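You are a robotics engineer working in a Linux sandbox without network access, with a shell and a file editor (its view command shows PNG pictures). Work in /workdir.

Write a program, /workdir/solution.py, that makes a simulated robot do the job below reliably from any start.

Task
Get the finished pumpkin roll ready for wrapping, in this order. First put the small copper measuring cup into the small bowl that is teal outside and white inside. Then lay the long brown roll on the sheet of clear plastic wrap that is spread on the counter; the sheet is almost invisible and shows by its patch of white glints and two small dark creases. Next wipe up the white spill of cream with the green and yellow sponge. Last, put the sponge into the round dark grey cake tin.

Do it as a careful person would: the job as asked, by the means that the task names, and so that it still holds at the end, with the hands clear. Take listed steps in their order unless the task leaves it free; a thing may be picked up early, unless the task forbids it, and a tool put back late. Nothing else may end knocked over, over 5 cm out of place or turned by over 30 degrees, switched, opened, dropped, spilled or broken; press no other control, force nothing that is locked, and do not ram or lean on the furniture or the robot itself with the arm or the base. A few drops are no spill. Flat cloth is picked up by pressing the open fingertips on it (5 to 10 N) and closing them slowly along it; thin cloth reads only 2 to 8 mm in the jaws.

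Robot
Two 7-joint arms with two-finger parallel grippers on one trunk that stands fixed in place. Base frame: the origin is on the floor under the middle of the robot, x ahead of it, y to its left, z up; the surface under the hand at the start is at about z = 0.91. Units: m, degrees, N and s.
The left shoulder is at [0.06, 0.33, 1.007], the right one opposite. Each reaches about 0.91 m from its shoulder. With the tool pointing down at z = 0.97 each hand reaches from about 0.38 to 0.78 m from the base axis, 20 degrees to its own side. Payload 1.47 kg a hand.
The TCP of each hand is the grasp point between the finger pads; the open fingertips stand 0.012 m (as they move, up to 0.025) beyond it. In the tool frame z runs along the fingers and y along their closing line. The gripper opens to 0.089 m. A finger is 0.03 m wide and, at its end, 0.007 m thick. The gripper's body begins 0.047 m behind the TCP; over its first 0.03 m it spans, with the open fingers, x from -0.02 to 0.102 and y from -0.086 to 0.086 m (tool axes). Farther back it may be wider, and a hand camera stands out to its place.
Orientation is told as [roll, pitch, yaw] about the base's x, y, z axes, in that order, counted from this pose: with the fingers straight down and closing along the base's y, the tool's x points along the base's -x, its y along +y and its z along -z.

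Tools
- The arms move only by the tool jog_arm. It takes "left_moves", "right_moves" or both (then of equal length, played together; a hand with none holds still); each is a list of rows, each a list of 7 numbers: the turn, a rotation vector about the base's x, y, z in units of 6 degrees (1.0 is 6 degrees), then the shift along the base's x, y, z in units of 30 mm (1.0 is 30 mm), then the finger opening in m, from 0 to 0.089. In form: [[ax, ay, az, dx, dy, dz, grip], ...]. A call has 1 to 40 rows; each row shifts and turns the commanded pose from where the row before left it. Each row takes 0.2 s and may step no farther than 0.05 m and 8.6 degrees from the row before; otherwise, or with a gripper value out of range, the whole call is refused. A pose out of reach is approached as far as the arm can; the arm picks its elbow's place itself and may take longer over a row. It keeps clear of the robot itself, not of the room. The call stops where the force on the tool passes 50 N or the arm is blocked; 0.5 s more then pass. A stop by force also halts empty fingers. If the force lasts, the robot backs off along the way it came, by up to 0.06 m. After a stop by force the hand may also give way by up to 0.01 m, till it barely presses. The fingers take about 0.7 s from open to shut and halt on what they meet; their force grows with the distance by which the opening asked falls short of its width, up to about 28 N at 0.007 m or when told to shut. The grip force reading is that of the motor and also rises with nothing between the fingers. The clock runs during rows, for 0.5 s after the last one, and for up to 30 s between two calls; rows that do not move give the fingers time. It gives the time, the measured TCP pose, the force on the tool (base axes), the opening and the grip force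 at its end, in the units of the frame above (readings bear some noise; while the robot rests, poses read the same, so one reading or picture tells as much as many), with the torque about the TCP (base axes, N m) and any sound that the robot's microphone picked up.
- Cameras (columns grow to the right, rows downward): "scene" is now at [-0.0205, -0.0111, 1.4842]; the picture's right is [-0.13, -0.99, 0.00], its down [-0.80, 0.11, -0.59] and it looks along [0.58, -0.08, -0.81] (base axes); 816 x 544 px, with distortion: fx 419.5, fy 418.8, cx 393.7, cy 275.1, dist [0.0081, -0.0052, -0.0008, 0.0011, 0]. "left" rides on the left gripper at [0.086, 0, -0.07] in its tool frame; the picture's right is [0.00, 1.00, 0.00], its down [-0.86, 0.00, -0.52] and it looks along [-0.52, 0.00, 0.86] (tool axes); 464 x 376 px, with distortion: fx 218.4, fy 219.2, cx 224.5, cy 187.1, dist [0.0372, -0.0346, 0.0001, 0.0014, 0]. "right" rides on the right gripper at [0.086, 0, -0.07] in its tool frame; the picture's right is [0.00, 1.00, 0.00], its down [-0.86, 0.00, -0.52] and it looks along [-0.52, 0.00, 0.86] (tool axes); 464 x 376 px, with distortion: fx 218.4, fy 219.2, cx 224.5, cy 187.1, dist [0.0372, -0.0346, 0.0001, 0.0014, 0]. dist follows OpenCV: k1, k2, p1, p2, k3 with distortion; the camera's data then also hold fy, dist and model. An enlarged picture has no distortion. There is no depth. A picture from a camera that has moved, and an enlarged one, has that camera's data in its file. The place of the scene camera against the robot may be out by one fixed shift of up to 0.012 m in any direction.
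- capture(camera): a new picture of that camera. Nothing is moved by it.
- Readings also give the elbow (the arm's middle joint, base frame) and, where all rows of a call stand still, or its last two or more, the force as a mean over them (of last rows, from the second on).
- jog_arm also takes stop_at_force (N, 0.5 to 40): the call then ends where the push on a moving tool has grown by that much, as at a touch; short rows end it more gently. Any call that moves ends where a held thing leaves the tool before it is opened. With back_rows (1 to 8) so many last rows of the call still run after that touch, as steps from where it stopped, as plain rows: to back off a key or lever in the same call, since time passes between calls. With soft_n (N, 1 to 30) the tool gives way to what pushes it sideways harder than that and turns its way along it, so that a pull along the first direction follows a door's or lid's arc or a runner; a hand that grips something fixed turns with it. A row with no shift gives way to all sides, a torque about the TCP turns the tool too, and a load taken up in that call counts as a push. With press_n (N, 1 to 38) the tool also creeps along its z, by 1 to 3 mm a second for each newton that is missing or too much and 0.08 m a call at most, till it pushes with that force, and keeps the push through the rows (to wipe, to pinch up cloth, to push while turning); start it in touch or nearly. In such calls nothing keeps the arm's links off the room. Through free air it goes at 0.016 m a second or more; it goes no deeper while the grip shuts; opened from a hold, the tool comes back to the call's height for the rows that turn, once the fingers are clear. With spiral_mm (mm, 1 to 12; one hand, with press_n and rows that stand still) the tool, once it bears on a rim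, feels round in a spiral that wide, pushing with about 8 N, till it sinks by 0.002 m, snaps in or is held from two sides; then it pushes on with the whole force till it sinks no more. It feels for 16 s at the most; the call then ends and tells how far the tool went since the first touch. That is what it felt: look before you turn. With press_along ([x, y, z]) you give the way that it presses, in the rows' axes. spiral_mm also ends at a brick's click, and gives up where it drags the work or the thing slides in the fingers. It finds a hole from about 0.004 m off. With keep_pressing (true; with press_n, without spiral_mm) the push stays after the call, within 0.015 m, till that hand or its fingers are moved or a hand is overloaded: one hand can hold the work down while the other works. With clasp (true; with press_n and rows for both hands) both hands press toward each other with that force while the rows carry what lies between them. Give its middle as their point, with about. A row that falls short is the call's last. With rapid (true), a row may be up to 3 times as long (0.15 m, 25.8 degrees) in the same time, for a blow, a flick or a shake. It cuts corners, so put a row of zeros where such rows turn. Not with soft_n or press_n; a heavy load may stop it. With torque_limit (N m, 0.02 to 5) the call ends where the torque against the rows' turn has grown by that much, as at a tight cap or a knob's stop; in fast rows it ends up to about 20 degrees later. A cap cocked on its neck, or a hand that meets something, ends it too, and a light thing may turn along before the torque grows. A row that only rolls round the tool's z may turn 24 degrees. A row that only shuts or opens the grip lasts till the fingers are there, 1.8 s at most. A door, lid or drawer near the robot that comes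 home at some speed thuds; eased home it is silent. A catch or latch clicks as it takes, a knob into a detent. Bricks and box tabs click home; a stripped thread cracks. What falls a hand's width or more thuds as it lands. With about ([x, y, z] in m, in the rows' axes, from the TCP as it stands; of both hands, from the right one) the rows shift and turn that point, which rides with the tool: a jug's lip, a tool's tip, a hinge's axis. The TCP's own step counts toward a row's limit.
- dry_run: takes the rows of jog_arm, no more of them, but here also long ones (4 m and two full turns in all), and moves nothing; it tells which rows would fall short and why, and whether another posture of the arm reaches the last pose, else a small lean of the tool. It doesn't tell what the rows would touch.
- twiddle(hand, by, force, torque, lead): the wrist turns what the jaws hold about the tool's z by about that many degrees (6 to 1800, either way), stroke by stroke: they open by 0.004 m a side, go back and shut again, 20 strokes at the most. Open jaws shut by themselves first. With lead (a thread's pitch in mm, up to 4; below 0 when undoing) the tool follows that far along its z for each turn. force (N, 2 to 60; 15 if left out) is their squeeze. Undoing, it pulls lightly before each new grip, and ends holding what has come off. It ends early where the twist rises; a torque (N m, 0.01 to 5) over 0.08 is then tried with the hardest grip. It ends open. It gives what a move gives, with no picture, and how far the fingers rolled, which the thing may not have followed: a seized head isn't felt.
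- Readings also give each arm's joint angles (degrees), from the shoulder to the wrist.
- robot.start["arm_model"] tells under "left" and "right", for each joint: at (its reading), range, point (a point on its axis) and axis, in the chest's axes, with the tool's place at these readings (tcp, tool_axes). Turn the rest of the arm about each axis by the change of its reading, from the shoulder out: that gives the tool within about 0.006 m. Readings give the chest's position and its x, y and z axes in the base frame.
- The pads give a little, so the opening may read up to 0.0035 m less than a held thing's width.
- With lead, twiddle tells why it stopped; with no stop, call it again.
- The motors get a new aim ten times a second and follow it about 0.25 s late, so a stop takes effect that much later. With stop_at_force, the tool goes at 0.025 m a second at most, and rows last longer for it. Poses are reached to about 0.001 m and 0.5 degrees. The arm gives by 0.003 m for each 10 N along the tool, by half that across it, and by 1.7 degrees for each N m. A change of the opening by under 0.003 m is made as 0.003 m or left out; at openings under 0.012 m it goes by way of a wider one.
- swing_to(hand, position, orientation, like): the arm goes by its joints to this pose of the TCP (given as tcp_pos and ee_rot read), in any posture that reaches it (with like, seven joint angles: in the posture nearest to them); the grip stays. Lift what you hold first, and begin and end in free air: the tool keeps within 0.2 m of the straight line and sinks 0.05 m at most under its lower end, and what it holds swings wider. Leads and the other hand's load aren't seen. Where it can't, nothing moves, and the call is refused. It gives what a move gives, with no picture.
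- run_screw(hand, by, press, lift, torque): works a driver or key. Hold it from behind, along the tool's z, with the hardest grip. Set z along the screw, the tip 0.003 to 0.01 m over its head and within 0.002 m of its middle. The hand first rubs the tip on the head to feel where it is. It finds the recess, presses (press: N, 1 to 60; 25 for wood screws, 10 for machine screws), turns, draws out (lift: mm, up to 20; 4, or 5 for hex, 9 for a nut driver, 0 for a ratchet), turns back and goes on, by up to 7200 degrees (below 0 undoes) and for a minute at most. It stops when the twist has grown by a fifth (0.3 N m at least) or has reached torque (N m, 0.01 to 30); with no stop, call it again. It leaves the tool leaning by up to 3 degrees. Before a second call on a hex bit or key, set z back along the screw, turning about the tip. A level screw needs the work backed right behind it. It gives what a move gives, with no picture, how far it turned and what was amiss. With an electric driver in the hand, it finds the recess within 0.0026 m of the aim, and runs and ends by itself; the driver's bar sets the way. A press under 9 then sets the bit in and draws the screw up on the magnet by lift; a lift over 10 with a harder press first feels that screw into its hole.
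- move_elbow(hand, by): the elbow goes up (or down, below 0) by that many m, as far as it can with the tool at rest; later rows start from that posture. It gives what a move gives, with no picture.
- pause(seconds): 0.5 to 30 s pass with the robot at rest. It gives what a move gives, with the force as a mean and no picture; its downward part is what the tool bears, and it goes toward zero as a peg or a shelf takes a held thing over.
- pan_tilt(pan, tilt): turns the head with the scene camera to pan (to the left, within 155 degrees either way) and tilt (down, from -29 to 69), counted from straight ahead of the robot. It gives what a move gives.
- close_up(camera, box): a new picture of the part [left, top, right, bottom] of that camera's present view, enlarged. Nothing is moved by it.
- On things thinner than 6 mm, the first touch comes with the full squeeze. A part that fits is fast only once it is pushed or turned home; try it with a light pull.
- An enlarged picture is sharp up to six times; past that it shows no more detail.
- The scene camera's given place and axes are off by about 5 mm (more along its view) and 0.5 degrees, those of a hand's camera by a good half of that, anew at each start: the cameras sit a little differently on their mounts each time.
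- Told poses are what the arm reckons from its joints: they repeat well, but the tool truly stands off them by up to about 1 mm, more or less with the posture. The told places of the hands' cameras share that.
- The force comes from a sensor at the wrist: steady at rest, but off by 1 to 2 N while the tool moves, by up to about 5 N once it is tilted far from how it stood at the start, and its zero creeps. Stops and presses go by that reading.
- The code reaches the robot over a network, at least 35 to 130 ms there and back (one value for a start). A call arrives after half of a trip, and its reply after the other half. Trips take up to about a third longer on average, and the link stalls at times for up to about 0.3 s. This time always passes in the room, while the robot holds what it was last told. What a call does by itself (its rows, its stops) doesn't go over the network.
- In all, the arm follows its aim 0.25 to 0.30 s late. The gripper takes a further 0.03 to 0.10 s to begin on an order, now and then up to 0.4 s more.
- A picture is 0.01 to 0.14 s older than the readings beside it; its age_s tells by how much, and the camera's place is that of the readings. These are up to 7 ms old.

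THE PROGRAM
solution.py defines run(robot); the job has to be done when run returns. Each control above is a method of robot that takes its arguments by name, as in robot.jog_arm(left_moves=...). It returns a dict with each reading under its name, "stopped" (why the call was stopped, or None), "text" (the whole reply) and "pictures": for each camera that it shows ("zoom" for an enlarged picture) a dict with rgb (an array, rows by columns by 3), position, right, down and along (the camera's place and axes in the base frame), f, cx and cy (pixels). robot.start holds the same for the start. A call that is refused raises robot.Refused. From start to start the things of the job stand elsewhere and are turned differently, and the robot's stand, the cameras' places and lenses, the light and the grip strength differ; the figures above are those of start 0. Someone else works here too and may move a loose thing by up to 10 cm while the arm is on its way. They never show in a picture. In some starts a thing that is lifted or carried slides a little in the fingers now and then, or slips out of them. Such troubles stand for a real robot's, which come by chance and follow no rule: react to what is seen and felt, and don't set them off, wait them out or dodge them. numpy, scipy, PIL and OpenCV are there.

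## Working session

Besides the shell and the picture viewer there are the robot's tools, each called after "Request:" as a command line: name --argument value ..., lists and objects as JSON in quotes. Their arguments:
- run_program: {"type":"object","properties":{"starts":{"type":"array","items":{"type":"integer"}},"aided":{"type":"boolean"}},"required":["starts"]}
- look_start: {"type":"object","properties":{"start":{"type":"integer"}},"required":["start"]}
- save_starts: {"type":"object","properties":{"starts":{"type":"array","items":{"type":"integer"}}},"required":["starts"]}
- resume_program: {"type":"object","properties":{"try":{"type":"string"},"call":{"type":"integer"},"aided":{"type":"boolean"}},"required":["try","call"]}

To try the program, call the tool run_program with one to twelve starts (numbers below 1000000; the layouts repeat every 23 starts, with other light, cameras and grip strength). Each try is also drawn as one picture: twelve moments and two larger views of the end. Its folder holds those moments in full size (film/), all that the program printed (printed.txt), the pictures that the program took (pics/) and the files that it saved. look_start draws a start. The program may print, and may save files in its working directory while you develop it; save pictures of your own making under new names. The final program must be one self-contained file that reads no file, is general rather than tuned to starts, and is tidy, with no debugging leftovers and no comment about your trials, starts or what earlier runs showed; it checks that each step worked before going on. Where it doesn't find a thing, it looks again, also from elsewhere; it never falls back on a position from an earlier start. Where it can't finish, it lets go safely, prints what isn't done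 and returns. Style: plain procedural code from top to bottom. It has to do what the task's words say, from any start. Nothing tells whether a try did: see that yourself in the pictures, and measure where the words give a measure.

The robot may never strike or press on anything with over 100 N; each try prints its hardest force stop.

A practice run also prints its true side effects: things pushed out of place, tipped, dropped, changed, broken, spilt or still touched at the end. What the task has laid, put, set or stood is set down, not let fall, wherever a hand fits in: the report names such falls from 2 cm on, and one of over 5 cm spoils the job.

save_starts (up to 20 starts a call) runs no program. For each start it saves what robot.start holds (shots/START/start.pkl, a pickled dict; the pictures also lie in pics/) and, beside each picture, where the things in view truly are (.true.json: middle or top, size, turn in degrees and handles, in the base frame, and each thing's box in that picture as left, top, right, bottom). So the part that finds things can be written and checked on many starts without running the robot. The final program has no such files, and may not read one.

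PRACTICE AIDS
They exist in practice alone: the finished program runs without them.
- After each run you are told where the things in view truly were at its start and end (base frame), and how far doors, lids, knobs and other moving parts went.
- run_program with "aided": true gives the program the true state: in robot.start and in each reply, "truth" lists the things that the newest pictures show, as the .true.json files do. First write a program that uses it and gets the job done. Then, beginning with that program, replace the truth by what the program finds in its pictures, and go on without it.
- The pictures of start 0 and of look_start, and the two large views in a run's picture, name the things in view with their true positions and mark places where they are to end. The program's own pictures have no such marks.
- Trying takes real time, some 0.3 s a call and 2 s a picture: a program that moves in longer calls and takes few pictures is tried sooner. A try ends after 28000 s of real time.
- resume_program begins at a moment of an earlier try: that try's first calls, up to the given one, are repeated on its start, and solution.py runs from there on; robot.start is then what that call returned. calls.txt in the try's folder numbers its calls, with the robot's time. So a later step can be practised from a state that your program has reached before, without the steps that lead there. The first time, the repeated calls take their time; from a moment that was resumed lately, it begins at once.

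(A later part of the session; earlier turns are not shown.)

```bash
cd /workdir/src && cat vision.py
```

```text
import cv2
import numpy as np
from scipy import ndimage
from scipy.spatial.distance import cdist
from scipy.spatial.transform import Rotation

# Measures of the things (m). Heights are counted from the floor.
TOP = 0.91
CUP_R, CUP_RIM = 0.027, TOP + 0.030
BOWL_R, BOWL_RIM = 0.073, TOP + 0.068
TIN_R, TIN_RIM = 0.103, TOP + 0.075
ROLL_SIZE, ROLL_TOP = (0.25, 0.08), TOP + 0.072
SPONGE_SIZE, SPONGE_TOP = (0.09, 0.06), TOP + 0.032
WRAP_SIZE = (0.37, 0.31)
COUNTER = (0.12, 1.0, -1.1, 1.1)


# ---------------------------------------------------------------- pictures

def heading(degrees):
    return np.array([np.cos(np.radians(degrees)), np.sin(np.radians(degrees))])


def bearing(vector):
    return np.degrees(np.arctan2(vector[1], vector[0]))


def around(place, half):
    return place[0] - half, place[0] + half, place[1] - half, place[1] + half


def disc(radius):
    steps = np.arange(-int(radius), int(radius) + 1)
    return (np.hypot(*np.meshgrid(steps, steps)) <= radius).astype(np.uint8)


def project(pic, points):
    """Pixel columns and rows of points in the base frame."""
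    offset = points - pic['position']
    depth = np.maximum(offset @ pic['along'], 1e-3)
    x, y = offset @ pic['right'] / depth, offset @ pic['down'] / depth
    k1, k2, p1, p2, k3 = pic.get('dist', np.zeros(5))
    r2 = np.minimum(x * x + y * y, 2.5)
    gain = 1 + r2 * (k1 + r2 * (k2 + r2 * k3))
    u = (x * gain + 2 * p1 * x * y + p2 * (r2 + 2 * x * x)) * pic['f'] + pic['cx']
    v = (y * gain + 2 * p2 * x * y + p1 * (r2 + 2 * y * y)) * pic.get('fy', pic['f']) + pic['cy']
    return u.astype(np.float32), v.astype(np.float32)


def tones(rgb):
    """Redness, blueness and brightness (logarithms), counted from the beige of the counter."""
    r, g, b = np.moveaxis(np.log(rgb.astype(np.float32) + 8), 2, 0)
    beige = (abs(r - g - 0.14) < 0.15) & (abs(b - g + 0.21) < 0.16) & (g > 4.5)
    values = np.dstack([r - g, b - g, g])
    return values - np.median(values[beige] if beige.any() else values.reshape(-1, 3), axis=0)


def flatten(pic, image, z, area, cell):
    """An image as seen from straight above on the plane z (NaN out of view), with each cell's x, y."""
    x, y = np.meshgrid(np.arange(area[0], area[1], cell), np.arange(area[2], area[3], cell), indexing='ij')
    u, v = project(pic, np.dstack([x, y, np.full_like(x, z)]))
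    flat = cv2.remap(image, u, v, cv2.INTER_LINEAR, borderMode=cv2.BORDER_REPLICATE)
    flat[(u < 0) | (v < 0) | (u > image.shape[1] - 1) | (v > image.shape[0] - 1)] = np.nan
    return flat, np.dstack([x, y])


def plan(pic, z, area, cell):
    flat, xy = flatten(pic, tones(pic['rgb']), z, area, cell)
    return *np.moveaxis(flat, 2, 0), xy


def is_bare(red, blue, light):
    return (abs(red + 0.02) < 0.13) & (abs(blue - 0.03) < 0.2) & (abs(light + 0.05) < 0.5)


def ring_match(channels, radius):
    """For each cell, the share of a circle round it along which an edge runs."""
    edges = 0
    for channel in channels:
        smooth = cv2.GaussianBlur(channel, (5, 5), 0.8)
        gx, gy = cv2.Sobel(smooth, -1, 1, 0) / 8, cv2.Sobel(smooth, -1, 0, 1) / 8
        edges = edges + np.nan_to_num(gx + 1j * gy) ** 2
    edges = edges / (abs(edges) + 0.03 ** 2)
    steps = np.arange(-int(radius) - 2, int(radius) + 3)
    offset = steps[None, :] + 1j * steps[:, None]
    weight = np.exp(-((abs(offset) - radius) / 0.8) ** 2)
    kernel = weight / weight.sum() * np.exp(2j * np.angle(offset))
    return cv2.filter2D(edges.real, -1, kernel.real) + cv2.filter2D(edges.imag, -1, kernel.imag)


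def share(mask, inner, outer):
    """For each cell, the share of the mask between two distances from it."""
    kernel = disc(outer) - np.pad(disc(inner), int(outer) - int(inner)) * (inner > 0)
    return cv2.filter2D(mask.astype(np.float32), -1, kernel / kernel.sum(), borderType=cv2.BORDER_CONSTANT)


def peak(score, xy):
    """The place of the highest score, or None if nothing scores."""
    i, j = np.unravel_index(np.argmax(score), score.shape)
    if score[i, j] < 0.02:
        return None
    near = np.s_[max(i - 1, 0):i + 2, max(j - 1, 0):j + 2]
    weight = np.maximum(score[near] - 0.7 * score[i, j], 0)
    return {'xy': np.average(xy[near].reshape(-1, 2), 0, weight.ravel()), 'score': score[i, j]}


def blobs(mask, xy, least):
    """Middle, direction, length, width and area of each patch of the mask."""
    labels = ndimage.label(mask)[0]
    cell = xy[1, 0, 0] - xy[0, 0, 0]
    for index in np.flatnonzero(np.bincount(labels[mask], minlength=1) * cell ** 2 > least):
        points = xy[labels == index]
        middle, sides, angle = cv2.minAreaRect((points * 1000).astype(np.float32))
        yield {'xy': np.array(middle) / 1000, 'yaw': (angle + 90 * (sides[1] > sides[0]) + 90) % 180 - 90,
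               'size': np.sort(sides)[::-1] / 1000 + cell, 'area': len(points) * cell ** 2,
               'points': points, 'mask': labels == index}


def best(found):
    return max(found, key=lambda thing: thing['score'], default=None)


def best_sized(mask, xy, size):
    """The patch of the mask that is most like a full oblong of this size."""
    return best({**blob, 'score': blob['area'] / np.prod(blob['size']) - 0.7 * abs(np.log(blob['size'] / size)).sum()}
                for blob in blobs(mask, xy, 0.4 * size[0] * size[1]))


def tidy_mask(mask, close, thin):
    """The mask with gaps and holes filled, and thin parts taken off (in cells)."""
    mask = ndimage.binary_fill_holes(cv2.morphologyEx(mask.astype(np.uint8), cv2.MORPH_CLOSE, disc(close)))
    return cv2.morphologyEx(mask.astype(np.uint8), cv2.MORPH_OPEN, disc(thin)) > 0


# ---------------------------------------------------------------- the things

def copper_tint(red, blue, light):
    """From 0 to 1: redder than the counter, less yellow than the roll and lighter than wood."""
    tint = np.clip(np.minimum(red - 0.1, red + 0.4 * light + 0.04) / 0.12, 0, 1)
    return np.where((blue < 0) & (red > 0.04 - 0.62 * blue), tint, 0)


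def see_cup(pic, area):
    """A small copper patch with plain ground round it."""
    cell = 0.003
    red, blue, light, xy = plan(pic, CUP_RIM - 0.008, area, cell)
    copper = copper_tint(red, blue, light)
    plain = (abs(red + 0.08) < 0.17) & (blue > -0.2) & (light > -0.6)
    inside, ring = share(copper, 0, CUP_R / cell), (1.6 * CUP_R / cell, 2.2 * CUP_R / cell)
    cup = peak(1.2 * inside * np.clip(2.5 * share(plain, *ring) - 0.9, 0, 1) - 3 * share(copper, *ring), xy)
    return cup and {**cup, **(level_cup(pic, cup['xy']) or tipped_cup(pic, cup['xy']))}


def level_cup(pic, place):
    """The middle of a cup that stands rim up or rim down and the way its handle points, or None."""
    cell, rims = 0.0015, []
    for z in (CUP_RIM, TOP + 0.002):
        red, blue, light, xy = plan(pic, z, around(place, 0.085), cell)
        rim = peak(ring_match([red, blue, light], CUP_R / cell) * (np.linalg.norm(xy - place, axis=2) < 0.02), xy)
        if rim and rim['score'] > 0.62:
            rims.append({**rim, 'colours': np.nan_to_num(np.dstack([2 * red, blue, light]))})
    if not rims:
        return None
    rim = best(rims)
    contrast = {}
    for yaw in range(0, 360, 5):
        along, across = (xy - rim['xy']) @ heading(yaw), (xy - rim['xy']) @ heading(yaw + 90)
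        beside, in_line = abs(along - 0.038) < 0.006, abs(across) < 0.007
        tab = rim['colours'][beside & in_line].mean(axis=0)
        borders = (beside & (abs(across - 0.016) < 0.004), beside & (abs(across + 0.016) < 0.004),
                   in_line & (abs(along - 0.054) < 0.004))
        contrast[yaw] = min(np.linalg.norm(tab - rim['colours'][border].mean(axis=0)) for border in borders)
    return {'xy': rim['xy'], 'yaw': max(contrast, key=contrast.get)}


def tipped_cup(pic, place):
    """The middle of a cup that lies on its side and the way of its axis."""
    red, blue, light, xy = plan(pic, CUP_RIM - 0.01, around(place, 0.06), 0.0015)
    mask = (copper_tint(red, blue, light) > 0.4) & (np.linalg.norm(xy - place, axis=2) < 0.04)
    points = xy[tidy_mask(mask, 6, 4)]
    if len(points) < 20:
        return {'xy': place, 'yaw': 0.0}
    middle = np.array(cv2.minEnclosingCircle((points * 1000).astype(np.float32))[0]) / 1000
    return {'xy': middle, 'yaw': bearing(np.linalg.eigh(np.cov(points.T))[1][:, 0])}


def see_bowl(pic, area):
    """A circle of the bowl's size that is white inside; teal shows unless it is seen from above."""
    cell = 0.003
    red, blue, light, xy = plan(pic, BOWL_RIM, area, cell)
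    radius = BOWL_R / cell
    white = share((abs(red + 0.1) < 0.13) & (blue > 0.04) & (light > -0.45), 0.5 * radius, 0.9 * radius)
    teal = share((red < -0.24) & (blue > 0.03) & (light > -1.1), 0.9 * radius, 1.4 * radius)
    from_above = np.linalg.norm(xy - pic['position'][:2], axis=2) < 0.5 * (pic['position'][2] - BOWL_RIM)
    score = ring_match([2 * red, 2 * blue, light], radius) * np.clip(1.5 * white, 0, 1)
    return peak(score * np.clip(0.5 + 6 * teal + from_above, 0, 1), xy)


def see_tin(pic, area):
    """A circle of the tin's size, dark grey inside, with counter round it; the sponge may hide a part."""
    cell = 0.004
    red, blue, light, xy = plan(pic, TIN_RIM, area, cell)
    radius = TIN_R / cell
    shown = ~((red < -0.35) | ((blue < -0.35) & (red < 0.05)))
    grey = share((abs(red + 0.1) < 0.17) & (blue > 0.05) & (light < -0.35), 0, 0.9 * radius)
    grey /= np.maximum(share(shown, 0, 0.9 * radius), 0.25)
    rim = ring_match([red, blue, light], radius) / np.maximum(share(shown, radius - 1, radius + 1), 0.4)
    outside = share(is_bare(red, blue, light), 1.1 * radius, 1.4 * radius)
    return peak(rim * grey * np.clip(2.5 * outside, 0, 1), xy)


def see_roll(pic, area):
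    """An orange-brown oblong of the roll's size; its place is midway between its flanks."""
    red, blue, light, xy = plan(pic, ROLL_TOP, area, 0.002)
    crust = (red - 0.5 * blue > 0.22) & (red > 0.06) & (blue < -0.12) & (light + 0.8 * red > -0.45)
    roll = best_sized(tidy_mask(crust, 4, 10), xy, ROLL_SIZE)
    if roll:
        offsets, across = roll['points'] - roll['xy'], heading(roll['yaw'] + 90)
        waist = offsets[np.argsort(abs(offsets @ heading(roll['yaw'])))[:len(offsets) // 3]]
        roll['xy'] = roll['xy'] + across * np.mean(waist @ across)
    return roll


def see_sponge(pic, area):
    """A green or a yellow oblong of the sponge's size."""
    red, blue, light, xy = plan(pic, SPONGE_TOP, area, 0.002)
    faces = (red < -0.35) & (blue < 0.05), (red < 0.06) & (blue < -0.27) & (light > -0.25)
    return best(filter(None, (best_sized(tidy_mask(face, 2, 3), xy, SPONGE_SIZE) for face in faces)))


def see_spill(pic, area):
    """An even, sharply edged patch that is whiter than the bare counter round it."""
    red, blue, light, xy = plan(pic, TOP, area, 0.002)
    white = cv2.medianBlur(np.nan_to_num(blue - red + 0.5 * light), 5)
    excess = white - cv2.morphologyEx(np.maximum(white, -0.1), cv2.MORPH_OPEN, np.ones((45, 45)))
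    bare, pale = is_bare(red, blue, light), (red > -0.28) & (blue > 0) & (light > -0.1)
    found = []
    for level in (0.06, 0.1, 0.16, 0.26):
        for blob in blobs(tidy_mask((excess > level) & pale, 1, 4), xy, 0.0012):
            if blob['size'][0] > min(0.14, 2.2 * blob['size'][1]) or blob['area'] < 0.62 * np.prod(blob['size']):
                continue
            inside = blob['mask'].astype(np.uint8)
            depth = cv2.distanceTransform(inside, cv2.DIST_L2, 3) - cv2.distanceTransform(1 - inside, cv2.DIST_L2, 3)
            step = np.percentile(white[abs(depth - 3) < 1.1], 25) - np.percentile(white[abs(depth + 3) < 1.1], 75)
            sharp = max(step, 0) / (abs(step) + 2 * white[depth > 2].std() + 0.03)
            found.append({**blob, 'score': sharp * bare[abs(depth + 6) < 4].mean() * min(blob['area'] / 0.003, 1)})
    return best(found)


def cream_left(pic, spill):
    """The area of white slivers and pale film where the spill was."""
    cell = 0.001
    red, blue, light, xy = plan(pic, TOP, around(spill['xy'], 0.1), cell)
    pale = cv2.medianBlur(np.nan_to_num(blue - red), 5)
    bare = cv2.morphologyEx(np.maximum(cv2.blur(pale, (7, 7)), -0.15), cv2.MORPH_OPEN, np.ones((75, 75)))
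    zone = np.linalg.norm(xy - spill['xy'], axis=2) < spill['size'][0] / 2 + 0.015
    return np.sum((pale - bare > 0.12) & zone) * cell ** 2


def see_glints(pic):
    """The places of the small white glints on the bare counter in an enlarged picture."""
    rgb = pic['rgb']
    gleam = np.log((rgb[..., 2] + 8.0) / (cv2.medianBlur(rgb, 9)[..., 2] + 8.0))
    bare = is_bare(*np.moveaxis(tones(cv2.medianBlur(rgb, 5)), 2, 0))
    bare = cv2.erode(bare.astype(np.uint8), np.ones((13, 13))) > 0
    grain = np.median(abs(gleam[bare])) if bare.any() else 0
    v, u = np.nonzero(bare & (gleam > max(0.1, 6.7 * grain)))
    rays = pic['f'] * pic['along'] + np.outer(u - pic['cx'], pic['right']) + np.outer(v - pic['cy'], pic['down'])
    return (pic['position'] + rays * (TOP - pic['position'][2]) / rays[:, 2:])[:, :2]


def glint_patch(glints):
    """The oblong of the sheet's size that is most evenly strewn with glints."""
    cell = 0.005
    edges = np.arange(COUNTER[0], COUNTER[1], cell), np.arange(COUNTER[2], COUNTER[3], cell)
    xy = np.dstack(np.meshgrid(edges[0][1:], edges[1][1:], indexing='ij')) - cell / 2
    strewn = np.minimum(share(np.histogram2d(*glints.T, edges)[0] > 0, 0, 4) / 0.1, 1)
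    offsets = cell * (np.moveaxis(np.indices((101, 101)), 0, 2) - 50)
    found = []
    for yaw in range(-90, 90, 10):
        along, across = abs(offsets @ heading(yaw)), abs(offsets @ heading(yaw + 90))
        sheet = (along < WRAP_SIZE[0] / 2) & (across < WRAP_SIZE[1] / 2)
        found.append(peak(cv2.filter2D(strewn, -1, sheet / sheet.sum(), borderType=cv2.BORDER_CONSTANT), xy))
    return best(filter(None, found))


def centred_on_fingers(pic):
    """A hand's picture with the camera's place corrected sideways by the fully open fingertips."""
    row, middle, scale = int(pic['cy'] + 0.33 * pic['f']), int(pic['cx']), pic['f']
    near, far = int(0.26 * scale), int(0.5 * scale)
    grey = np.log(pic['rgb'][row - 18:row + 18].mean(axis=2) + 20)
    slope = cv2.Sobel(cv2.GaussianBlur(grey, (5, 5), 1), -1, 1, 0)
    left = middle - far + slope[:, middle - far:middle - near].argmax(axis=1)
    right = middle + near + slope[:, middle + near:middle + far].argmin(axis=1)
    offsets = (left + right) / 2 - pic['cx']
    if np.ptp(np.percentile(offsets, [20, 80])) > 1.5:
        return pic
    return {**pic, 'position': pic['position'] - pic['right'] * np.median(offsets) * 0.12 / scale}


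SEE = {'cup': see_cup, 'bowl': see_bowl, 'roll': see_roll, 'spill': see_spill, 'sponge': see_sponge, 'tin': see_tin}
```

```bash
cd /workdir/src && cat arms.py
```

```text
# ---------------------------------------------------------------- arms

SHOULDER = {'left': np.array([0.06, 0.33]), 'right': np.array([0.06, -0.33])}
DOWN = np.diag([-1.0, 1.0, -1.0])
CAMERA = np.array([0.086, 0.0, -0.07])
OPEN = 0.089
CLEAR = TOP + 0.27
SURE = {'cup': 0.3, 'bowl': 0.5, 'roll': 0.45, 'spill': 0.68, 'sponge': 0.45, 'tin': 0.5}

reading = {}    # the newest readings
aim = {}        # the commanded pose of each hand
opening = {}    # the commanded opening of each hand
taken_at = {}   # for a hand that holds something, the pose at which it took it
known = {}      # the newest sighting of each thing


def pose(xy, z, yaw, lean):
    """A TCP pose: the camera is on the side that yaw names, and the fingers lean that way."""
    return np.array([*xy, z]), Rotation.from_euler('yz', [lean, yaw + 180], degrees=True).as_matrix() @ DOWN


def at_height(goal, z):
    return np.array([*goal[0][:2], z]), goal[1]


def measured(hand):
    turn = Rotation.from_euler('xyz', reading[hand + '_ee_rot'], degrees=True)
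    return np.array(reading[hand + '_tcp_pos']), turn.as_matrix() @ DOWN


def difference(start, goal):
    return goal[0] - start[0], Rotation.from_matrix(goal[1] @ start[1].T).as_rotvec(degrees=True)


def outward(hand, place):
    return bearing(place - SHOULDER[hand])


def nearest_hand(*places):
    return min(SHOULDER, key=lambda hand: max(np.linalg.norm(place - SHOULDER[hand]) for place in places))


def rows_through(hand, poses, step):
    rows = []
    for start, goal in zip([aim[hand], *poses], poses):
        shift, turn = difference(start, goal)
        count = 1 + int(max(np.linalg.norm(shift) / step, np.linalg.norm(turn) / (200 * step)))
        rows += [[*(turn / 6 / count).tolist(), *(shift / 0.03 / count).tolist(), opening[hand]]] * count
    return rows


def in_reach(robot, hand, *poses):
    reply = robot.dry_run(**{hand + '_moves': rows_through(hand, poses, 2.0)})
    return 'every row is in reach' in reply['text']


def move(robot, hand, *poses, step=0.04, **options):
    """Goes through the poses in straight lines; a hand that loses its thing stops, opens and rises."""
    rows = rows_through(hand, poses, step)
    for first in range(0, len(rows), 40):
        reading.update(robot.jog_arm(**{hand + '_moves': rows[first:first + 40]}, **options))
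        if reading['stopped']:
            break
    shift, turn = difference(measured(hand), poses[-1])
    astray = np.linalg.norm(shift) > 0.005 or np.linalg.norm(turn) > 2
    aim[hand] = measured(hand) if reading['stopped'] or astray or 'press_n' in options else poses[-1]
    if 'left the tool' in (reading['stopped'] or ''):
        release(robot, hand, 0.01)


def set_height(robot, hand, z, **options):
    move(robot, hand, at_height(aim[hand], z), **options)


def feel_down(robot, hand, z, force):
    """Sinks slowly to z or to a touch, and returns the height reached."""
    set_height(robot, hand, z, step=0.003, stop_at_force=force)
    return reading[hand + '_tcp_pos'][2]


def set_fingers(robot, hand, *widths):
    reading.update(robot.jog_arm(**{hand + '_moves': [[0, 0, 0, 0, 0, 0, width] for width in widths]}))
    opening[hand] = widths[-1]


def travel(robot, hand, goal):
    """Goes to a high pose over the top of what stands on the counter, with the other hand out of the way."""
    for other in SHOULDER:
        if other != hand:
            park(robot, other)
    rise(robot, hand)
    move(robot, hand, goal)


def rise(robot, hand):
    """Goes straight up to a clear height, leaning as much as the reach demands."""
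    place = aim[hand][0]
    if place[2] > CLEAR - 0.02:
        return
    goal = at_height(aim[hand], CLEAR)
    for lean in (15, 25, 35):
        if in_reach(robot, hand, goal):
            break
        goal = pose(place[:2], CLEAR, outward(hand, place[:2]), lean)
    move(robot, hand, at_height(aim[hand], max(place[2], TOP + 0.12)), goal)


def park_pose(hand):
    return pose((0.42, 1.1 * SHOULDER[hand][1]), TOP + 0.42, 0, 10)


def park(robot, hand):
    if np.linalg.norm(aim[hand][0] - park_pose(hand)[0]) > 0.01:
        rise(robot, hand)
        move(robot, hand, park_pose(hand))


def get_ready(robot):
    """Raises both hands and brings the arms into a posture with room to turn."""
    reading.update(robot.start)
    for hand in SHOULDER:
        aim[hand], opening[hand] = measured(hand), OPEN
        set_height(robot, hand, max(aim[hand][0][2], TOP + 0.39))
    waiting = list(SHOULDER)
    for hand in waiting * 2:
        if hand not in waiting:
            continue
        position, axes = park_pose(hand)
        orientation = Rotation.from_matrix(axes @ DOWN).as_euler('xyz', degrees=True)
        try:
            reading.update(robot.swing_to(hand=hand, position=position.tolist(), orientation=orientation.tolist(),
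                                          like=[0, -20, 0, 80, 0, 100, 0]))
        except robot.Refused:
            continue
        aim[hand] = measured(hand) if reading['stopped'] else (position, axes)
        waiting.remove(hand)


def release(robot, hand, slack):
    """Opens by the slack, rises out of the way and opens fully."""
    set_fingers(robot, hand, min(reading[hand + '_grip_width'] + slack, OPEN))
    taken_at.pop(hand, None)
    set_height(robot, hand, max(aim[hand][0][2], TOP + 0.13), step=0.02)
    set_fingers(robot, hand, OPEN)


# ---------------------------------------------------------------- looking for things

def picture(robot, camera):
    return robot.capture(camera=camera)['pictures'][camera]


def enlarged(robot, hand, place, half):
    """An enlarged picture from a hand's camera, of the counter within some distance of a place."""
    pic = picture(robot, hand)
    spot = np.array([*place, TOP])
    u, v = project(pic, spot)
    span = half * pic['f'] / np.linalg.norm(spot - pic['position'])
    height, width = pic['rgb'].shape[:2]
    box = np.clip([u - 1.2 * span, v - span, u + 1.2 * span, v + span], 0, [width, height, width, height])
    return robot.close_up(camera=hand, box=[int(edge) for edge in box])['pictures']['zoom']


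def look_at(robot, hand, place, height=0.38):
    """Brings a hand's camera to that height over the counter, with the place in view beyond the fingers."""
    distance = np.linalg.norm(place - SHOULDER[hand])
    axes = pose(place, TOP, outward(hand, place), np.clip((distance - 0.33) * 120, 0, 31))[1]
    ray = axes @ [-0.1 if hand in taken_at else -0.27, 0, 1]
    position = np.array([*place, TOP]) + ray * height / ray[2] - axes @ CAMERA
    out = position[:2] - SHOULDER[hand]
    position[:2] = SHOULDER[hand] + out * np.clip(np.linalg.norm(out), 0.24, 0.64) / np.linalg.norm(out)
    position[2] = max(position[2], CLEAR + 0.02 * (hand in taken_at))
    travel(robot, hand, (position, axes))


def sight(pic, name, place, least):
    """The thing in this picture near the place, or None; a sighting is noted."""
    thing = SEE[name](pic, around(place, 0.28))
    if thing is None or thing['score'] < least:
        return None
    known[name] = thing
    return thing


def survey(robot, names):
    """With the hands parked, notes the likeliest place of each thing in the pictures of all cameras."""
    for hand in SHOULDER:
        park(robot, hand)
    pics = [picture(robot, camera) for camera in ('scene', *SHOULDER)]
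    for name in names:
        thing = best(filter(None, (SEE[name](pic, COUNTER) for pic in pics)))
        if thing and thing['score'] > 0.3:
            known[name] = thing


def spots(near):
    """Places from which the whole counter within reach is seen, the nearest first."""
    grid = [np.array([x, y]) for x in (0.36, 0.64) for y in np.arange(-0.8, 0.81, 0.32) if x < 0.5 or abs(y) < 0.7]
    return sorted(grid, key=lambda spot: np.linalg.norm(spot - near))


def guesses(robot, name):
    """Places worth a close look: the last sighting, what a new survey and the head find, then everywhere."""
    last = known.pop(name, None)
    if last:
        yield last['xy']
    survey(robot, [name])
    if name in known:
        yield known.pop(name)['xy']
    for pan in (-40, 40, 0):
        robot.pan_tilt(pan=pan, tilt=48)
        thing = SEE[name](picture(robot, 'scene'), COUNTER)
        if thing and thing['score'] > 0.3:
            yield thing['xy']
    yield from spots(last['xy'] if last else np.array([0.4, 0.0]))


def find(robot, name, hand=None):
    """The thing as a hand's camera sees it from above."""
    for place in guesses(robot, name):
        for _ in range(3):
            looker = hand if hand and np.linalg.norm(place - SHOULDER[hand]) < 0.85 else nearest_hand(place)
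            look_at(robot, looker, place)
            thing = sight(picture(robot, looker), name, place, 0.25)
            if thing is None:
                break
            if np.linalg.norm(thing['xy'] - place) < 0.04 and thing['score'] > SURE[name]:
                return thing
            place = known.pop(name)['xy']
    raise RuntimeError(f'the {name} was not found')


def rough_place(robot, name):
    return (known.get(name) or find(robot, name))['xy']


def find_wrap(robot, near):
    """The middle of the sheet, from the glints of several views that close in on it."""
    for place in (near, *spots(near)):
        glints = []
        for view in range(4):
            hand = nearest_hand(place)
            look_at(robot, hand, place, 0.45 - 0.03 * (view % 2))
            glints.append(see_glints(enlarged(robot, hand, place, 0.25)))
            patch = glint_patch(np.vstack(glints))
            if patch is None or patch['score'] < 0.1:
                break
            if view and np.linalg.norm(patch['xy'] - place) < 0.03 and patch['score'] > 0.27:
                return patch['xy']
            place = patch['xy']
    raise RuntimeError('the plastic wrap was not found')


def home_in(robot, hand, name, pose_for, z, least):
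    """Hovers at z over the thing until it is seen right below; returns the pose for it, or None if it is gone."""
    goal = pose_for(robot, hand, known[name])
    for view in range(4):
        pic = picture(robot, hand)
        thing = sight(pic if hand in taken_at else centred_on_fingers(pic), name, goal[0][:2], least)
        if thing is None:
            return None
        goal = pose_for(robot, hand, thing)
        shift, turn = difference(aim[hand], at_height(goal, z))
        if np.linalg.norm(shift) > 0.04:
            return None
        move(robot, hand, at_height(goal, z))
        if np.linalg.norm(shift) < 0.008 and (view or np.linalg.norm(turn) < 8):
            return goal
    return None
```

```bash
cd /workdir/src && cat steps.py
```

```text
# ---------------------------------------------------------------- taking and setting down

HOVER = {'cup': TOP + 0.12, 'roll': TOP + 0.17, 'sponge': TOP + 0.13, 'bowl': TOP + 0.14, 'tin': TOP + 0.2}


def half_turn_toward(yaw, wanted):
    """The yaw or its opposite, whichever is nearer to the wanted one."""
    return wanted + (yaw - wanted + 90) % 180 - 90


def first_in_reach(robot, hand, goals, hover_z):
    for goal in goals:
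        if in_reach(robot, hand, at_height(goal, hover_z), goal):
            return goal
    raise RuntimeError(f'a place is out of reach of the {hand} hand')


def grip_pose(robot, hand, place, z, yaw, leans, hover_z):
    """The first reachable pose at the place, with the camera on either end of the given line."""
    yaw = half_turn_toward(yaw, outward(hand, place))
    goals = [pose(place, z, side, lean) for side in (yaw, yaw + 180) for lean in leans]
    return first_in_reach(robot, hand, goals, hover_z)


def off_the_bowl(place, least):
    """The place, moved out to the least distance from the bowl's middle if it is close beside the bowl."""
    away = place - known['bowl']['xy']
    gap = np.linalg.norm(away)
    return place + away / gap * (least - gap) if 0.05 < gap < least else place


def cup_pose(robot, hand, cup):
    """The pose with the least turn that leaves room between the jaws and both the handle and the bowl."""
    place, facing = off_the_bowl(cup['xy'], 0.088), bearing(aim[hand][1][:, 0])
    obstacles = [known['bowl']['xy'] + BOWL_R * heading(angle) for angle in range(0, 360, 5)]
    obstacles += [cup['xy'] + 0.042 * heading(cup['yaw'] + angle) for angle in (-12, 12)]
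    costs = {}
    for turn in range(-180, 180, 10):
        along, across = ((obstacles - place) @ heading(facing + turn + side) for side in (0, 90))
        for lean in (15, 8, 0, 25):
            room = np.max([along - 0.015 - 0.0003 * lean, -along - 0.015 - 0.0006 * lean, abs(across) - 0.047], axis=0)
            costs[facing + turn, lean] = abs(turn) + 2 * abs(lean - 15) - 12000 * min(room.min(), 0.006)
    z = CUP_RIM + (0.011 if np.linalg.norm(place - known['bowl']['xy']) < 0.05 else 0.003)
    return first_in_reach(robot, hand, [pose(place, z, *key) for key in sorted(costs, key=costs.get)], HOVER['cup'])


def roll_pose(robot, hand, roll):
    return grip_pose(robot, hand, roll['xy'], TOP + 0.034, roll['yaw'], (10, 18, 3), HOVER['roll'])


def sponge_pose(robot, hand, sponge):
    """The pose across the sponge's width; close beside the tin the hand tips away from the rim."""
    goal = grip_pose(robot, hand, sponge['xy'], SPONGE_TOP + 0.002, sponge['yaw'], (4, 0, 14, -8), HOVER['sponge'])
    away = sponge['xy'] - known['tin']['xy']
    tip = 12 if TIN_R < np.linalg.norm(away) < 0.175 else 0
    return goal[0], Rotation.from_rotvec([*(tip * heading(bearing(away) + 90)), 0], degrees=True).as_matrix() @ goal[1]


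def bowl_pose(robot, hand, bowl):
    goals = [pose(bowl['xy'], TOP + 0.025, outward(hand, bowl['xy']), lean) for lean in (20, 26, 32, 10, 0)]
    return first_in_reach(robot, hand, goals, HOVER['bowl'])


def tin_pose(robot, hand, tin):
    out = outward(hand, tin['xy'])
    goals = [pose(tin['xy'] - 0.01 * heading(out), TOP + 0.03, out, lean) for lean in (6, 14, 24, 0)]
    return first_in_reach(robot, hand, goals, HOVER['tin'])


def come_down_to(robot, hand, goal):
    """Goes to a low pose from straight above, as far as the reach allows."""
    rise(robot, hand)
    for z in (CLEAR, CLEAR - 0.05):
        if in_reach(robot, hand, at_height(goal, z), goal):
            move(robot, hand, at_height(goal, z), goal)
            return
    move(robot, hand, goal)


def bring(robot, hand, goal, z):
    """Takes what the hand holds to a pose: at the height z, or from above if the hand is higher."""
    if aim[hand][0][2] > z + 0.005:
        come_down_to(robot, hand, goal)
        return holds(robot, hand)
    return carry(robot, hand, at_height(aim[hand], z), at_height(goal, z), goal)


def reach_round(robot, hand, name, pose_for, width):
    """Brings the open fingers down round the thing; a finger that brushes it is moved aside."""
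    come_down_to(robot, hand, at_height(pose_for(robot, hand, find(robot, name, hand)), HOVER[name]))
    goal = home_in(robot, hand, name, pose_for, HOVER[name], SURE[name] - 0.05)
    if goal is None:
        return False
    opening[hand], z, closing = width, goal[0][2], goal[1][:, 1]
    set_height(robot, hand, z + 0.05, step=0.02)
    unloaded = np.array(reading[hand + '_wrist_force'])
    for _ in range(6):
        if feel_down(robot, hand, z, 3.0) < z + 0.004:
            taken_at[hand] = aim[hand]
            return True
        sideways = (reading[hand + '_wrist_force'] - unloaded) @ closing
        if abs(sideways) < 0.4:
            break
        move(robot, hand, (aim[hand][0] + 0.002 * np.sign(sideways) * closing + [0, 0, 0.003], goal[1]))
    release(robot, hand, 0)
    return False


def holds(robot, hand):
    """Whether the hand holds a thing; one that turns out to be empty opens and rises."""
    if hand in taken_at and (reading[hand + '_grasp_force'] < 2.0 or reading[hand + '_grip_width'] < 0.02):
        release(robot, hand, 0.01)
    return hand in taken_at


def carry(robot, hand, *poses, step=0.025, **options):
    """Moves a hand that holds a thing, and returns whether it still does."""
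    if holds(robot, hand):
        move(robot, hand, *poses, step=step, **options)
    return holds(robot, hand)


def glide_toward_bowl(robot, hand):
    """Carries the cup low over the free counter, up to where the bowl or the roll is near."""
    start, axes = aim[hand]
    way = np.linspace(start[:2], known['bowl']['xy'], 40)
    near = np.linalg.norm(way - way[-1], axis=1) < 0.15
    if 'roll' in known:
        near |= cdist(way, known['roll']['points']).min(axis=1) < 0.09
    return carry(robot, hand, (np.array([*way[np.argmax(near)], start[2]]), axes), stop_at_force=4.0)


def take_cup(robot, hand):
    """Grips the cup and lifts it a little, first drawing it out from under the bowl's flare if it lies there."""
    if not reach_round(robot, hand, 'cup', cup_pose, 0.076):
        return False
    set_fingers(robot, hand, 0.068, 0.061, 0.054, 0.045, 0.016)
    place, axes = aim[hand]
    free = np.array([*off_the_bowl(place[:2], 0.11), place[2] + 0.003]), axes
    carry(robot, hand, free, at_height(free, place[2] + 0.035), step=0.005)
    return glide_toward_bowl(robot, hand)


def take_roll(robot, hand):
    """Squeezes the soft roll in two light stages, only as far as its weight needs, and lifts it a little."""
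    if not reach_round(robot, hand, 'roll', roll_pose, OPEN):
        return False
    low = aim[hand][0][2]
    set_fingers(robot, hand, 0.082, 0.076, 0.07, 0.064)
    set_height(robot, hand, low + 0.012, step=0.006)
    if hand in taken_at:
        set_fingers(robot, hand, 0.059, 0.054)
    return carry(robot, hand, at_height(aim[hand], low + 0.06), step=0.012)


def take_sponge(robot, hand):
    if not reach_round(robot, hand, 'sponge', sponge_pose, 0.078):
        return False
    set_fingers(robot, hand, 0.068, 0.058, 0.047)
    return carry(robot, hand, at_height(aim[hand], HOVER['sponge']))


def set_down_in(robot, hand, name, pose_for, slack):
    """Takes what the hand holds to the bowl or the tin and lets go at a touch; False if it is lost on the way."""
    for _ in range(4):
        over = at_height(pose_for(robot, hand, known[name]), HOVER[name])
        goal = bring(robot, hand, over, HOVER[name]) and home_in(robot, hand, name, pose_for, HOVER[name], 0.25)
        if goal and carry(robot, hand, at_height(goal, TOP + 0.115)):
            if feel_down(robot, hand, goal[0][2], 2.0) < TOP + 0.08 and holds(robot, hand):
                release(robot, hand, slack)
                return True
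        if not holds(robot, hand):
            return False
        find(robot, name, hand)
    raise RuntimeError(f'the way into the {name} is blocked')


def lies_in(robot, hand, name, vessel, radius):
    place = find(robot, vessel, hand)['xy']
    thing = sight(picture(robot, hand), name, place, 0.3)
    return thing is not None and np.linalg.norm(thing['xy'] - place) < radius


# ---------------------------------------------------------------- the job

def put_in(robot, name, take, vessel, pose_for, slack, radius):
    """Puts the cup or the sponge into its vessel; if it slips, it is taken again and set down properly."""
    for _ in range(8):
        hand = next(iter(taken_at), None) or nearest_hand(rough_place(robot, name), rough_place(robot, vessel))
        if not holds(robot, hand):
            find(robot, vessel, hand)
            if not take(robot, hand):
                continue
        if set_down_in(robot, hand, vessel, pose_for, slack) and lies_in(robot, hand, name, vessel, radius):
            return
    if not lies_in(robot, hand, name, vessel, radius):
        raise RuntimeError(f'the {name} did not come to stay in the {vessel}')


def lay_roll_on_wrap(robot, first_guess):
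    wrap = find_wrap(robot, first_guess)
    for _ in range(6):
        hand = nearest_hand(rough_place(robot, 'roll'), wrap)
        if not take_roll(robot, hand):
            continue
        if not carry(robot, hand, (np.array([*wrap, aim[hand][0][2]]), aim[hand][1]), step=0.015):
            continue
        known['roll']['xy'] = wrap
        feel_down(robot, hand, taken_at[hand][0][2], 7.0)
        if not holds(robot, hand):
            continue
        release(robot, hand, OPEN)
        roll, wrap = find(robot, 'roll', hand), find_wrap(robot, wrap)
        if np.linalg.norm(roll['xy'] - wrap) < 0.045:
            return
    raise RuntimeError('the roll did not come to lie on the wrap')


def rub(robot, hand, spill):
    """Rubs the sponge to and fro over the spill in three lanes that run past the tin; False if it is lost."""
    out, held = outward(hand, spill['xy']), taken_at[hand][1]
    goals = []
    for yaw in (half_turn_toward(bearing(known['tin']['xy'] - spill['xy']), out), out):
        turn = Rotation.from_euler('z', yaw - bearing(held[:, 0]), degrees=True)
        goals.append((np.array([*spill['xy'], TOP + 0.06]), turn.as_matrix() @ held))
    goal = first_in_reach(robot, hand, goals, HOVER['sponge'])
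    if not bring(robot, hand, goal, HOVER['sponge']):
        return False
    z = feel_down(robot, hand, TOP + 0.026, 3.0)
    lengthwise, crosswise = heading(bearing(goal[1][:, 0])), heading(bearing(goal[1][:, 1]))
    length, width = (abs((spill['points'] - spill['xy']) @ way).max() for way in (lengthwise, crosswise))
    lane = max(length - 0.028, 0.01)
    ends = [spill['xy'] + offset * lengthwise + side * (width + 0.02) * crosswise
            for offset in (0, lane, -lane) for side in (1, -1, 1)]
    carry(robot, hand, *((np.array([*end, z]), goal[1]) for end in (*ends, spill['xy'])),
          step=0.014, press_n=5, press_along=[0, 0, -1])
    return carry(robot, hand, at_height(aim[hand], HOVER['sponge']))


def wipe_spill(robot):
    """Returns whether the counter looks clean afterwards."""
    hand = nearest_hand(*(rough_place(robot, name) for name in ('spill', 'sponge', 'tin')))
    tin, spill = find(robot, 'tin', hand), find(robot, 'spill', hand)
    for attempt in range(6):
        if not holds(robot, hand):
            hand = nearest_hand(rough_place(robot, 'sponge'), spill['xy'], tin['xy'])
        if (holds(robot, hand) or take_sponge(robot, hand)) and rub(robot, hand, spill):
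            look_at(robot, hand, spill['xy'] + 0.04 * (attempt % 2) * heading(90))
            if holds(robot, hand) and cream_left(enlarged(robot, hand, spill['xy'], 0.1), spill) < 0.00005:
                return True
    return False


def clear_hands(robot):
    """Sets down whatever is still held where it was taken, and parks both hands."""
    for hand, place in list(taken_at.items()):
        z = max(aim[hand][0][2], TOP + 0.13)
        if carry(robot, hand, at_height(aim[hand], z), at_height(place, z), at_height(place, place[0][2] + 0.05)):
            feel_down(robot, hand, place[0][2], 4.0)
            release(robot, hand, 0.035)
    for hand in SHOULDER:
        park(robot, hand)


def run(robot):
    to_do = ['cup into bowl', 'roll onto wrap', 'wiping up the spill', 'sponge into tin']
    try:
        get_ready(robot)
        survey(robot, SEE)
        cup_stood = rough_place(robot, 'cup')
        put_in(robot, 'cup', take_cup, 'bowl', bowl_pose, slack=0.009, radius=0.045)
        to_do.remove('cup into bowl')
        lay_roll_on_wrap(robot, cup_stood)
        to_do.remove('roll onto wrap')
        if wipe_spill(robot):
            to_do.remove('wiping up the spill')
        put_in(robot, 'sponge', take_sponge, 'tin', tin_pose, slack=0.026, radius=0.07)
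        to_do.remove('sponge into tin')
    except (RuntimeError, robot.Refused) as trouble:
        print(f'Stopped: {trouble}.')
    try:
        clear_hands(robot)
    except robot.Refused as refusal:
        print(f'The hands could not be parked: {refusal}')
    print(f'Not done: {", ".join(to_do)}.' if to_do else 'All four steps are done.')
```

```bash
cd /workdir/src && cat debug.py build.sh; cat ../dev/t27.py; cat ../dev/brief.sh; cat ../dev/data.py
```

```text
# ======== dev logging
import pickle as _pk, traceback as _tb
_P=[]; _T={}; _F=open('log.txt','w'); _ctx=['']
def _log(*a): _F.write(' '.join(str(x) for x in a)+'\n'); _F.flush()
_K=dict(cup='cup',bowl='cereal',tin='tin',roll='roll',sponge='sponge',spill='roll')
class _R:
    def __init__(s,r): s.r=r; s.start=r.start; s.Refused=r.Refused; s.n=0; s.tr(r.start)
    def tr(s,o):
        for t in o.get('truth',None) or []:
            q=_T.get(t['name'])
            if q and np.linalg.norm(np.subtract(q['centre'],t['centre']))>.004 and not any(np.linalg.norm(np.subtract(o[h+'_tcp_pos'],t['centre']))<.05 and o[h+'_grasp_force']>2 for h in SHOULDER if h+'_tcp_pos' in o): _log('   TRUTH',t['name'],q['centre'],'->',t['centre'],t.get('tilt',''))
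            _T[t['name']]=t
    def __getattr__(s,n):
        f=getattr(s.r,n)
        def g(**k):
            if AUDIT and n=='jog_arm' and len(k)==1 and any(abs(v)>1e-3 for v in list(k.values())[0][0][:6]) and 'roll' not in _ctx[0]: k['stop_at_force']=4
            o=f(**k); s.n+=1; s.tr(o)
            if n in('capture','close_up'):
                p=dict(list(o['pictures'].values())[0]); p['rgb']=cv2.imencode('.png',p['rgb'])[1]
                p.update(tag=_tb.extract_stack()[-3].name,cam=k['camera'],truth=o.get('truth',[]),all=dict(_T),n=s.n,ctx=_ctx[0],zoom=n=='close_up'); _P.append(p)
            elif n=='dry_run':
                if 'every row' not in o['text']: _log(s.n,'dry',_tb.extract_stack()[-3].name,o['text'][:110].replace('\n',' '))
            else:
                h=k.get('hand') or ('left' if 'left_moves' in k else 'right')
                _log(s.n,'%.1f'%o['time'],'/'.join(x.name for x in _tb.extract_stack()[-4:-1] if x.name!='move'),h[0],np.round(o[h+'_tcp_pos'],3).tolist(),[round(v) for v in o[h+'_ee_rot']],'F',o[h+'_wrist_force'],'w',o[h+'_grip_width'],o[h+'_grasp_force'],'STOP '+o['stopped'][:90] if o['stopped'] else '', [v for kk,v in o.items() if 'sound' in kk or 'heard' in kk] or '')
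            return o
        return g
def _wrap(name,f):
    def g(pic,area):
        r=f(pic,area); t=[t for k,t in _T.items() if _K[name] in k]; e=''
        if _P: _P[-1].setdefault('want',[]).append((name,area))
        if r and t and name!='spill':
            c=np.array(t[0]['centre'][:2])-(.009*heading(t[0]['yaw']) if name=='cup' else 0); e='err '+str(np.round((r['xy']-c)*1e3,1))
        _log('   see',name,r and {k:np.round(np.asarray(v,float),3).tolist() for k,v in r.items() if k not in('points','mask')},e); return r
    return g
for _n in SEE: SEE[_n]=_wrap(_n,SEE[_n])
_gp=glint_patch
def glint_patch(g):
    r=_gp(g); t=[t for k,t in _T.items() if 'wrap' in k]; _log('   wrap',len(g),r and (np.round(r['xy'],3),round(float(r['score']),2)),'err',r and t and np.round((r['xy']-t[0]['centre'][:2])*1e3)); return r
_cl=cream_left
def cream_left(p,s):
    r=_cl(p,s); _log('   cream cm2',round(r*1e4,2)); return r
def _step(f):
    def g(*a,**k): _ctx[0]=f.__name__+('_'+a[1] if f.__name__=='put_in' else ''); _log('==',_ctx[0]); return f(*a,**k)
    return g
put_in,lay_roll_on_wrap,wipe_spill=map(_step,(put_in,lay_roll_on_wrap,wipe_spill))
_run=run
def run(robot):
    try: _run(_R(robot))
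    finally: _pk.dump(_P,open('pics.pkl','wb'))
cd /workdir/src
cat vision.py arms.py steps.py > clean.py
if [ "$1" = clean ]; then cp clean.py ../solution.py; else (cat clean.py; echo "AUDIT=${2:-0}"; cat debug.py) > ../solution.py; fi
python -m py_compile ../solution.py && wc -l clean.py
from ev import *
from vision import *
import glob,re,os
if not os.path.exists('fing.pkl'):
  D=[]
  for d in sorted(glob.glob('/workdir/runs/02[01]*'))+sorted(glob.glob('/workdir/runs/01[568]*')):
    P=load('runs/'+d.split('/')[-1]); L=open(d+'/log.txt').read().split('\n')
    W={'left':{0:.089},'right':{0:.089}}
    for l in L:
        m=re.match(r'(\d+) [\d.]+ \S+ ([lr]) .* w ([\d.]+)',l)
        if m: W['left' if m[2]=='l' else 'right'][int(m[1])]=float(m[3])
    for cam in('left','right'):
        Q=[{k:p[k] for k in('rgb','f','cx','cy','tag')} for p in P if p['cam']==cam and not p['zoom'] and W[cam][max(k for k in W[cam] if k<p['n'])]>.087]
        if len(Q)>3: D.append((d[-12:],cam,Q))
  pickle.dump(D,open('fing.pkl','wb'))
D=pickle.load(open('fing.pkl','rb'))
def sym(pic,cap):
    row, middle = int(pic['cy'] + 0.33 * pic['f']), int(pic['cx'])
    grey = np.log(pic['rgb'][row - 18:row + 18].mean(axis=2) + 20)
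    slope = cv2.Sobel(cv2.GaussianBlur(grey, (5, 5), 1), -1, 1, 0)
    reach = np.arange(int(0.29 * pic['f']), int(0.48 * pic['f']))
    return np.array([np.clip(np.minimum(slope[:, middle + s // 2 - reach], -slope[:, middle + (s + 1) // 2 + reach]).max(axis=1),0,cap).mean() for s in range(-30, 31)])
for cap in (1,2,5):
  E=[];E1=[]
  for run,cam,Q in D:
    S=np.array([sym(p,cap) for p in Q]); mm=lambda s:((np.argmax(s)-30)/2+int(Q[0]['cx'])-Q[0]['cx'])*120/Q[0]['f']
    ref=mm(np.array([sym(p,5) for p in Q]).sum(0))
    for i,p in enumerate(Q):
        E1.append(mm(S[:i+1].sum(0))-ref)
        if p['tag']=='home_in':
            E.append(E1[-1])
            if abs(E[-1])>.6: print(cap,run,cam,i,round(E[-1],1))
    if 'start126' in run: print('126',cam,ref)
  print(cap,len(E),np.abs(E).max(),len(E1),np.abs(E1).max(),np.mean(np.abs(E1)>.6))
for d in /workdir/runs/$1; do echo "--- $(basename $d) $(cat $d/printed.txt | tr '\n' ' ')"; grep -E "TRUTH|STOP|dry|cream|sound" $d/log.txt | grep -vE "TRUTH pumpkin.*0.94[0-9]\] -> .*0.94[0-9]\] $|cream cm2 0.0$" | python3 -c "
import sys,re
n={}
for l in sys.stdin:
    if 'feel_down' in l and 'changed by' in l:
        z=float(re.search(r', ([\d.]+)\] \[',l).group(1)); w=float(re.search(r' w ([\d.]+)',l).group(1)); print('  td z%.3f w%.3f'%(z,w),end='')
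    else: print('\n',l.strip()[:170],end='')
print()"; done
import pickle,glob,cv2,numpy as np
def load(pat='runs/009*'):
    out=[]
    for d in sorted(glob.glob('/workdir/'+pat),key=lambda s:(s.split('/')[-1][:3],int(s.split('start')[1]))):
        try: P=pickle.load(open(d+'/pics.pkl','rb'))
        except FileNotFoundError: continue
        for p in P:
            p['rgb']=cv2.imdecode(p['rgb'],1); p['run']=d.split('/')[-1].replace('_start','_'); out.append(p)
    return out
def sheet(ims,cols,w,out='/workdir/dev/v.jpg',labels=None):
    R=[]
    for k,im in enumerate(ims):
        if im.ndim==2: im=np.dstack([im]*3)
        im=np.ascontiguousarray(np.clip(im,0,255).astype(np.uint8)[...,::-1]); im=cv2.resize(im,(w,int(im.shape[0]*w/im.shape[1])),interpolation=cv2.INTER_AREA)
        if labels: cv2.putText(im,str(labels[k]),(3,13),0,.42,(0,255,255),1)
        R.append(im)
    H=max(i.shape[0] for i in R); n=-(-len(R)//cols); W=np.zeros((n*H,cols*w,3),np.uint8)
    for k,i in enumerate(R): W[k//cols*H:k//cols*H+i.shape[0],k%cols*w:k%cols*w+w]=i
    cv2.imwrite(out,W,[1,92])
```

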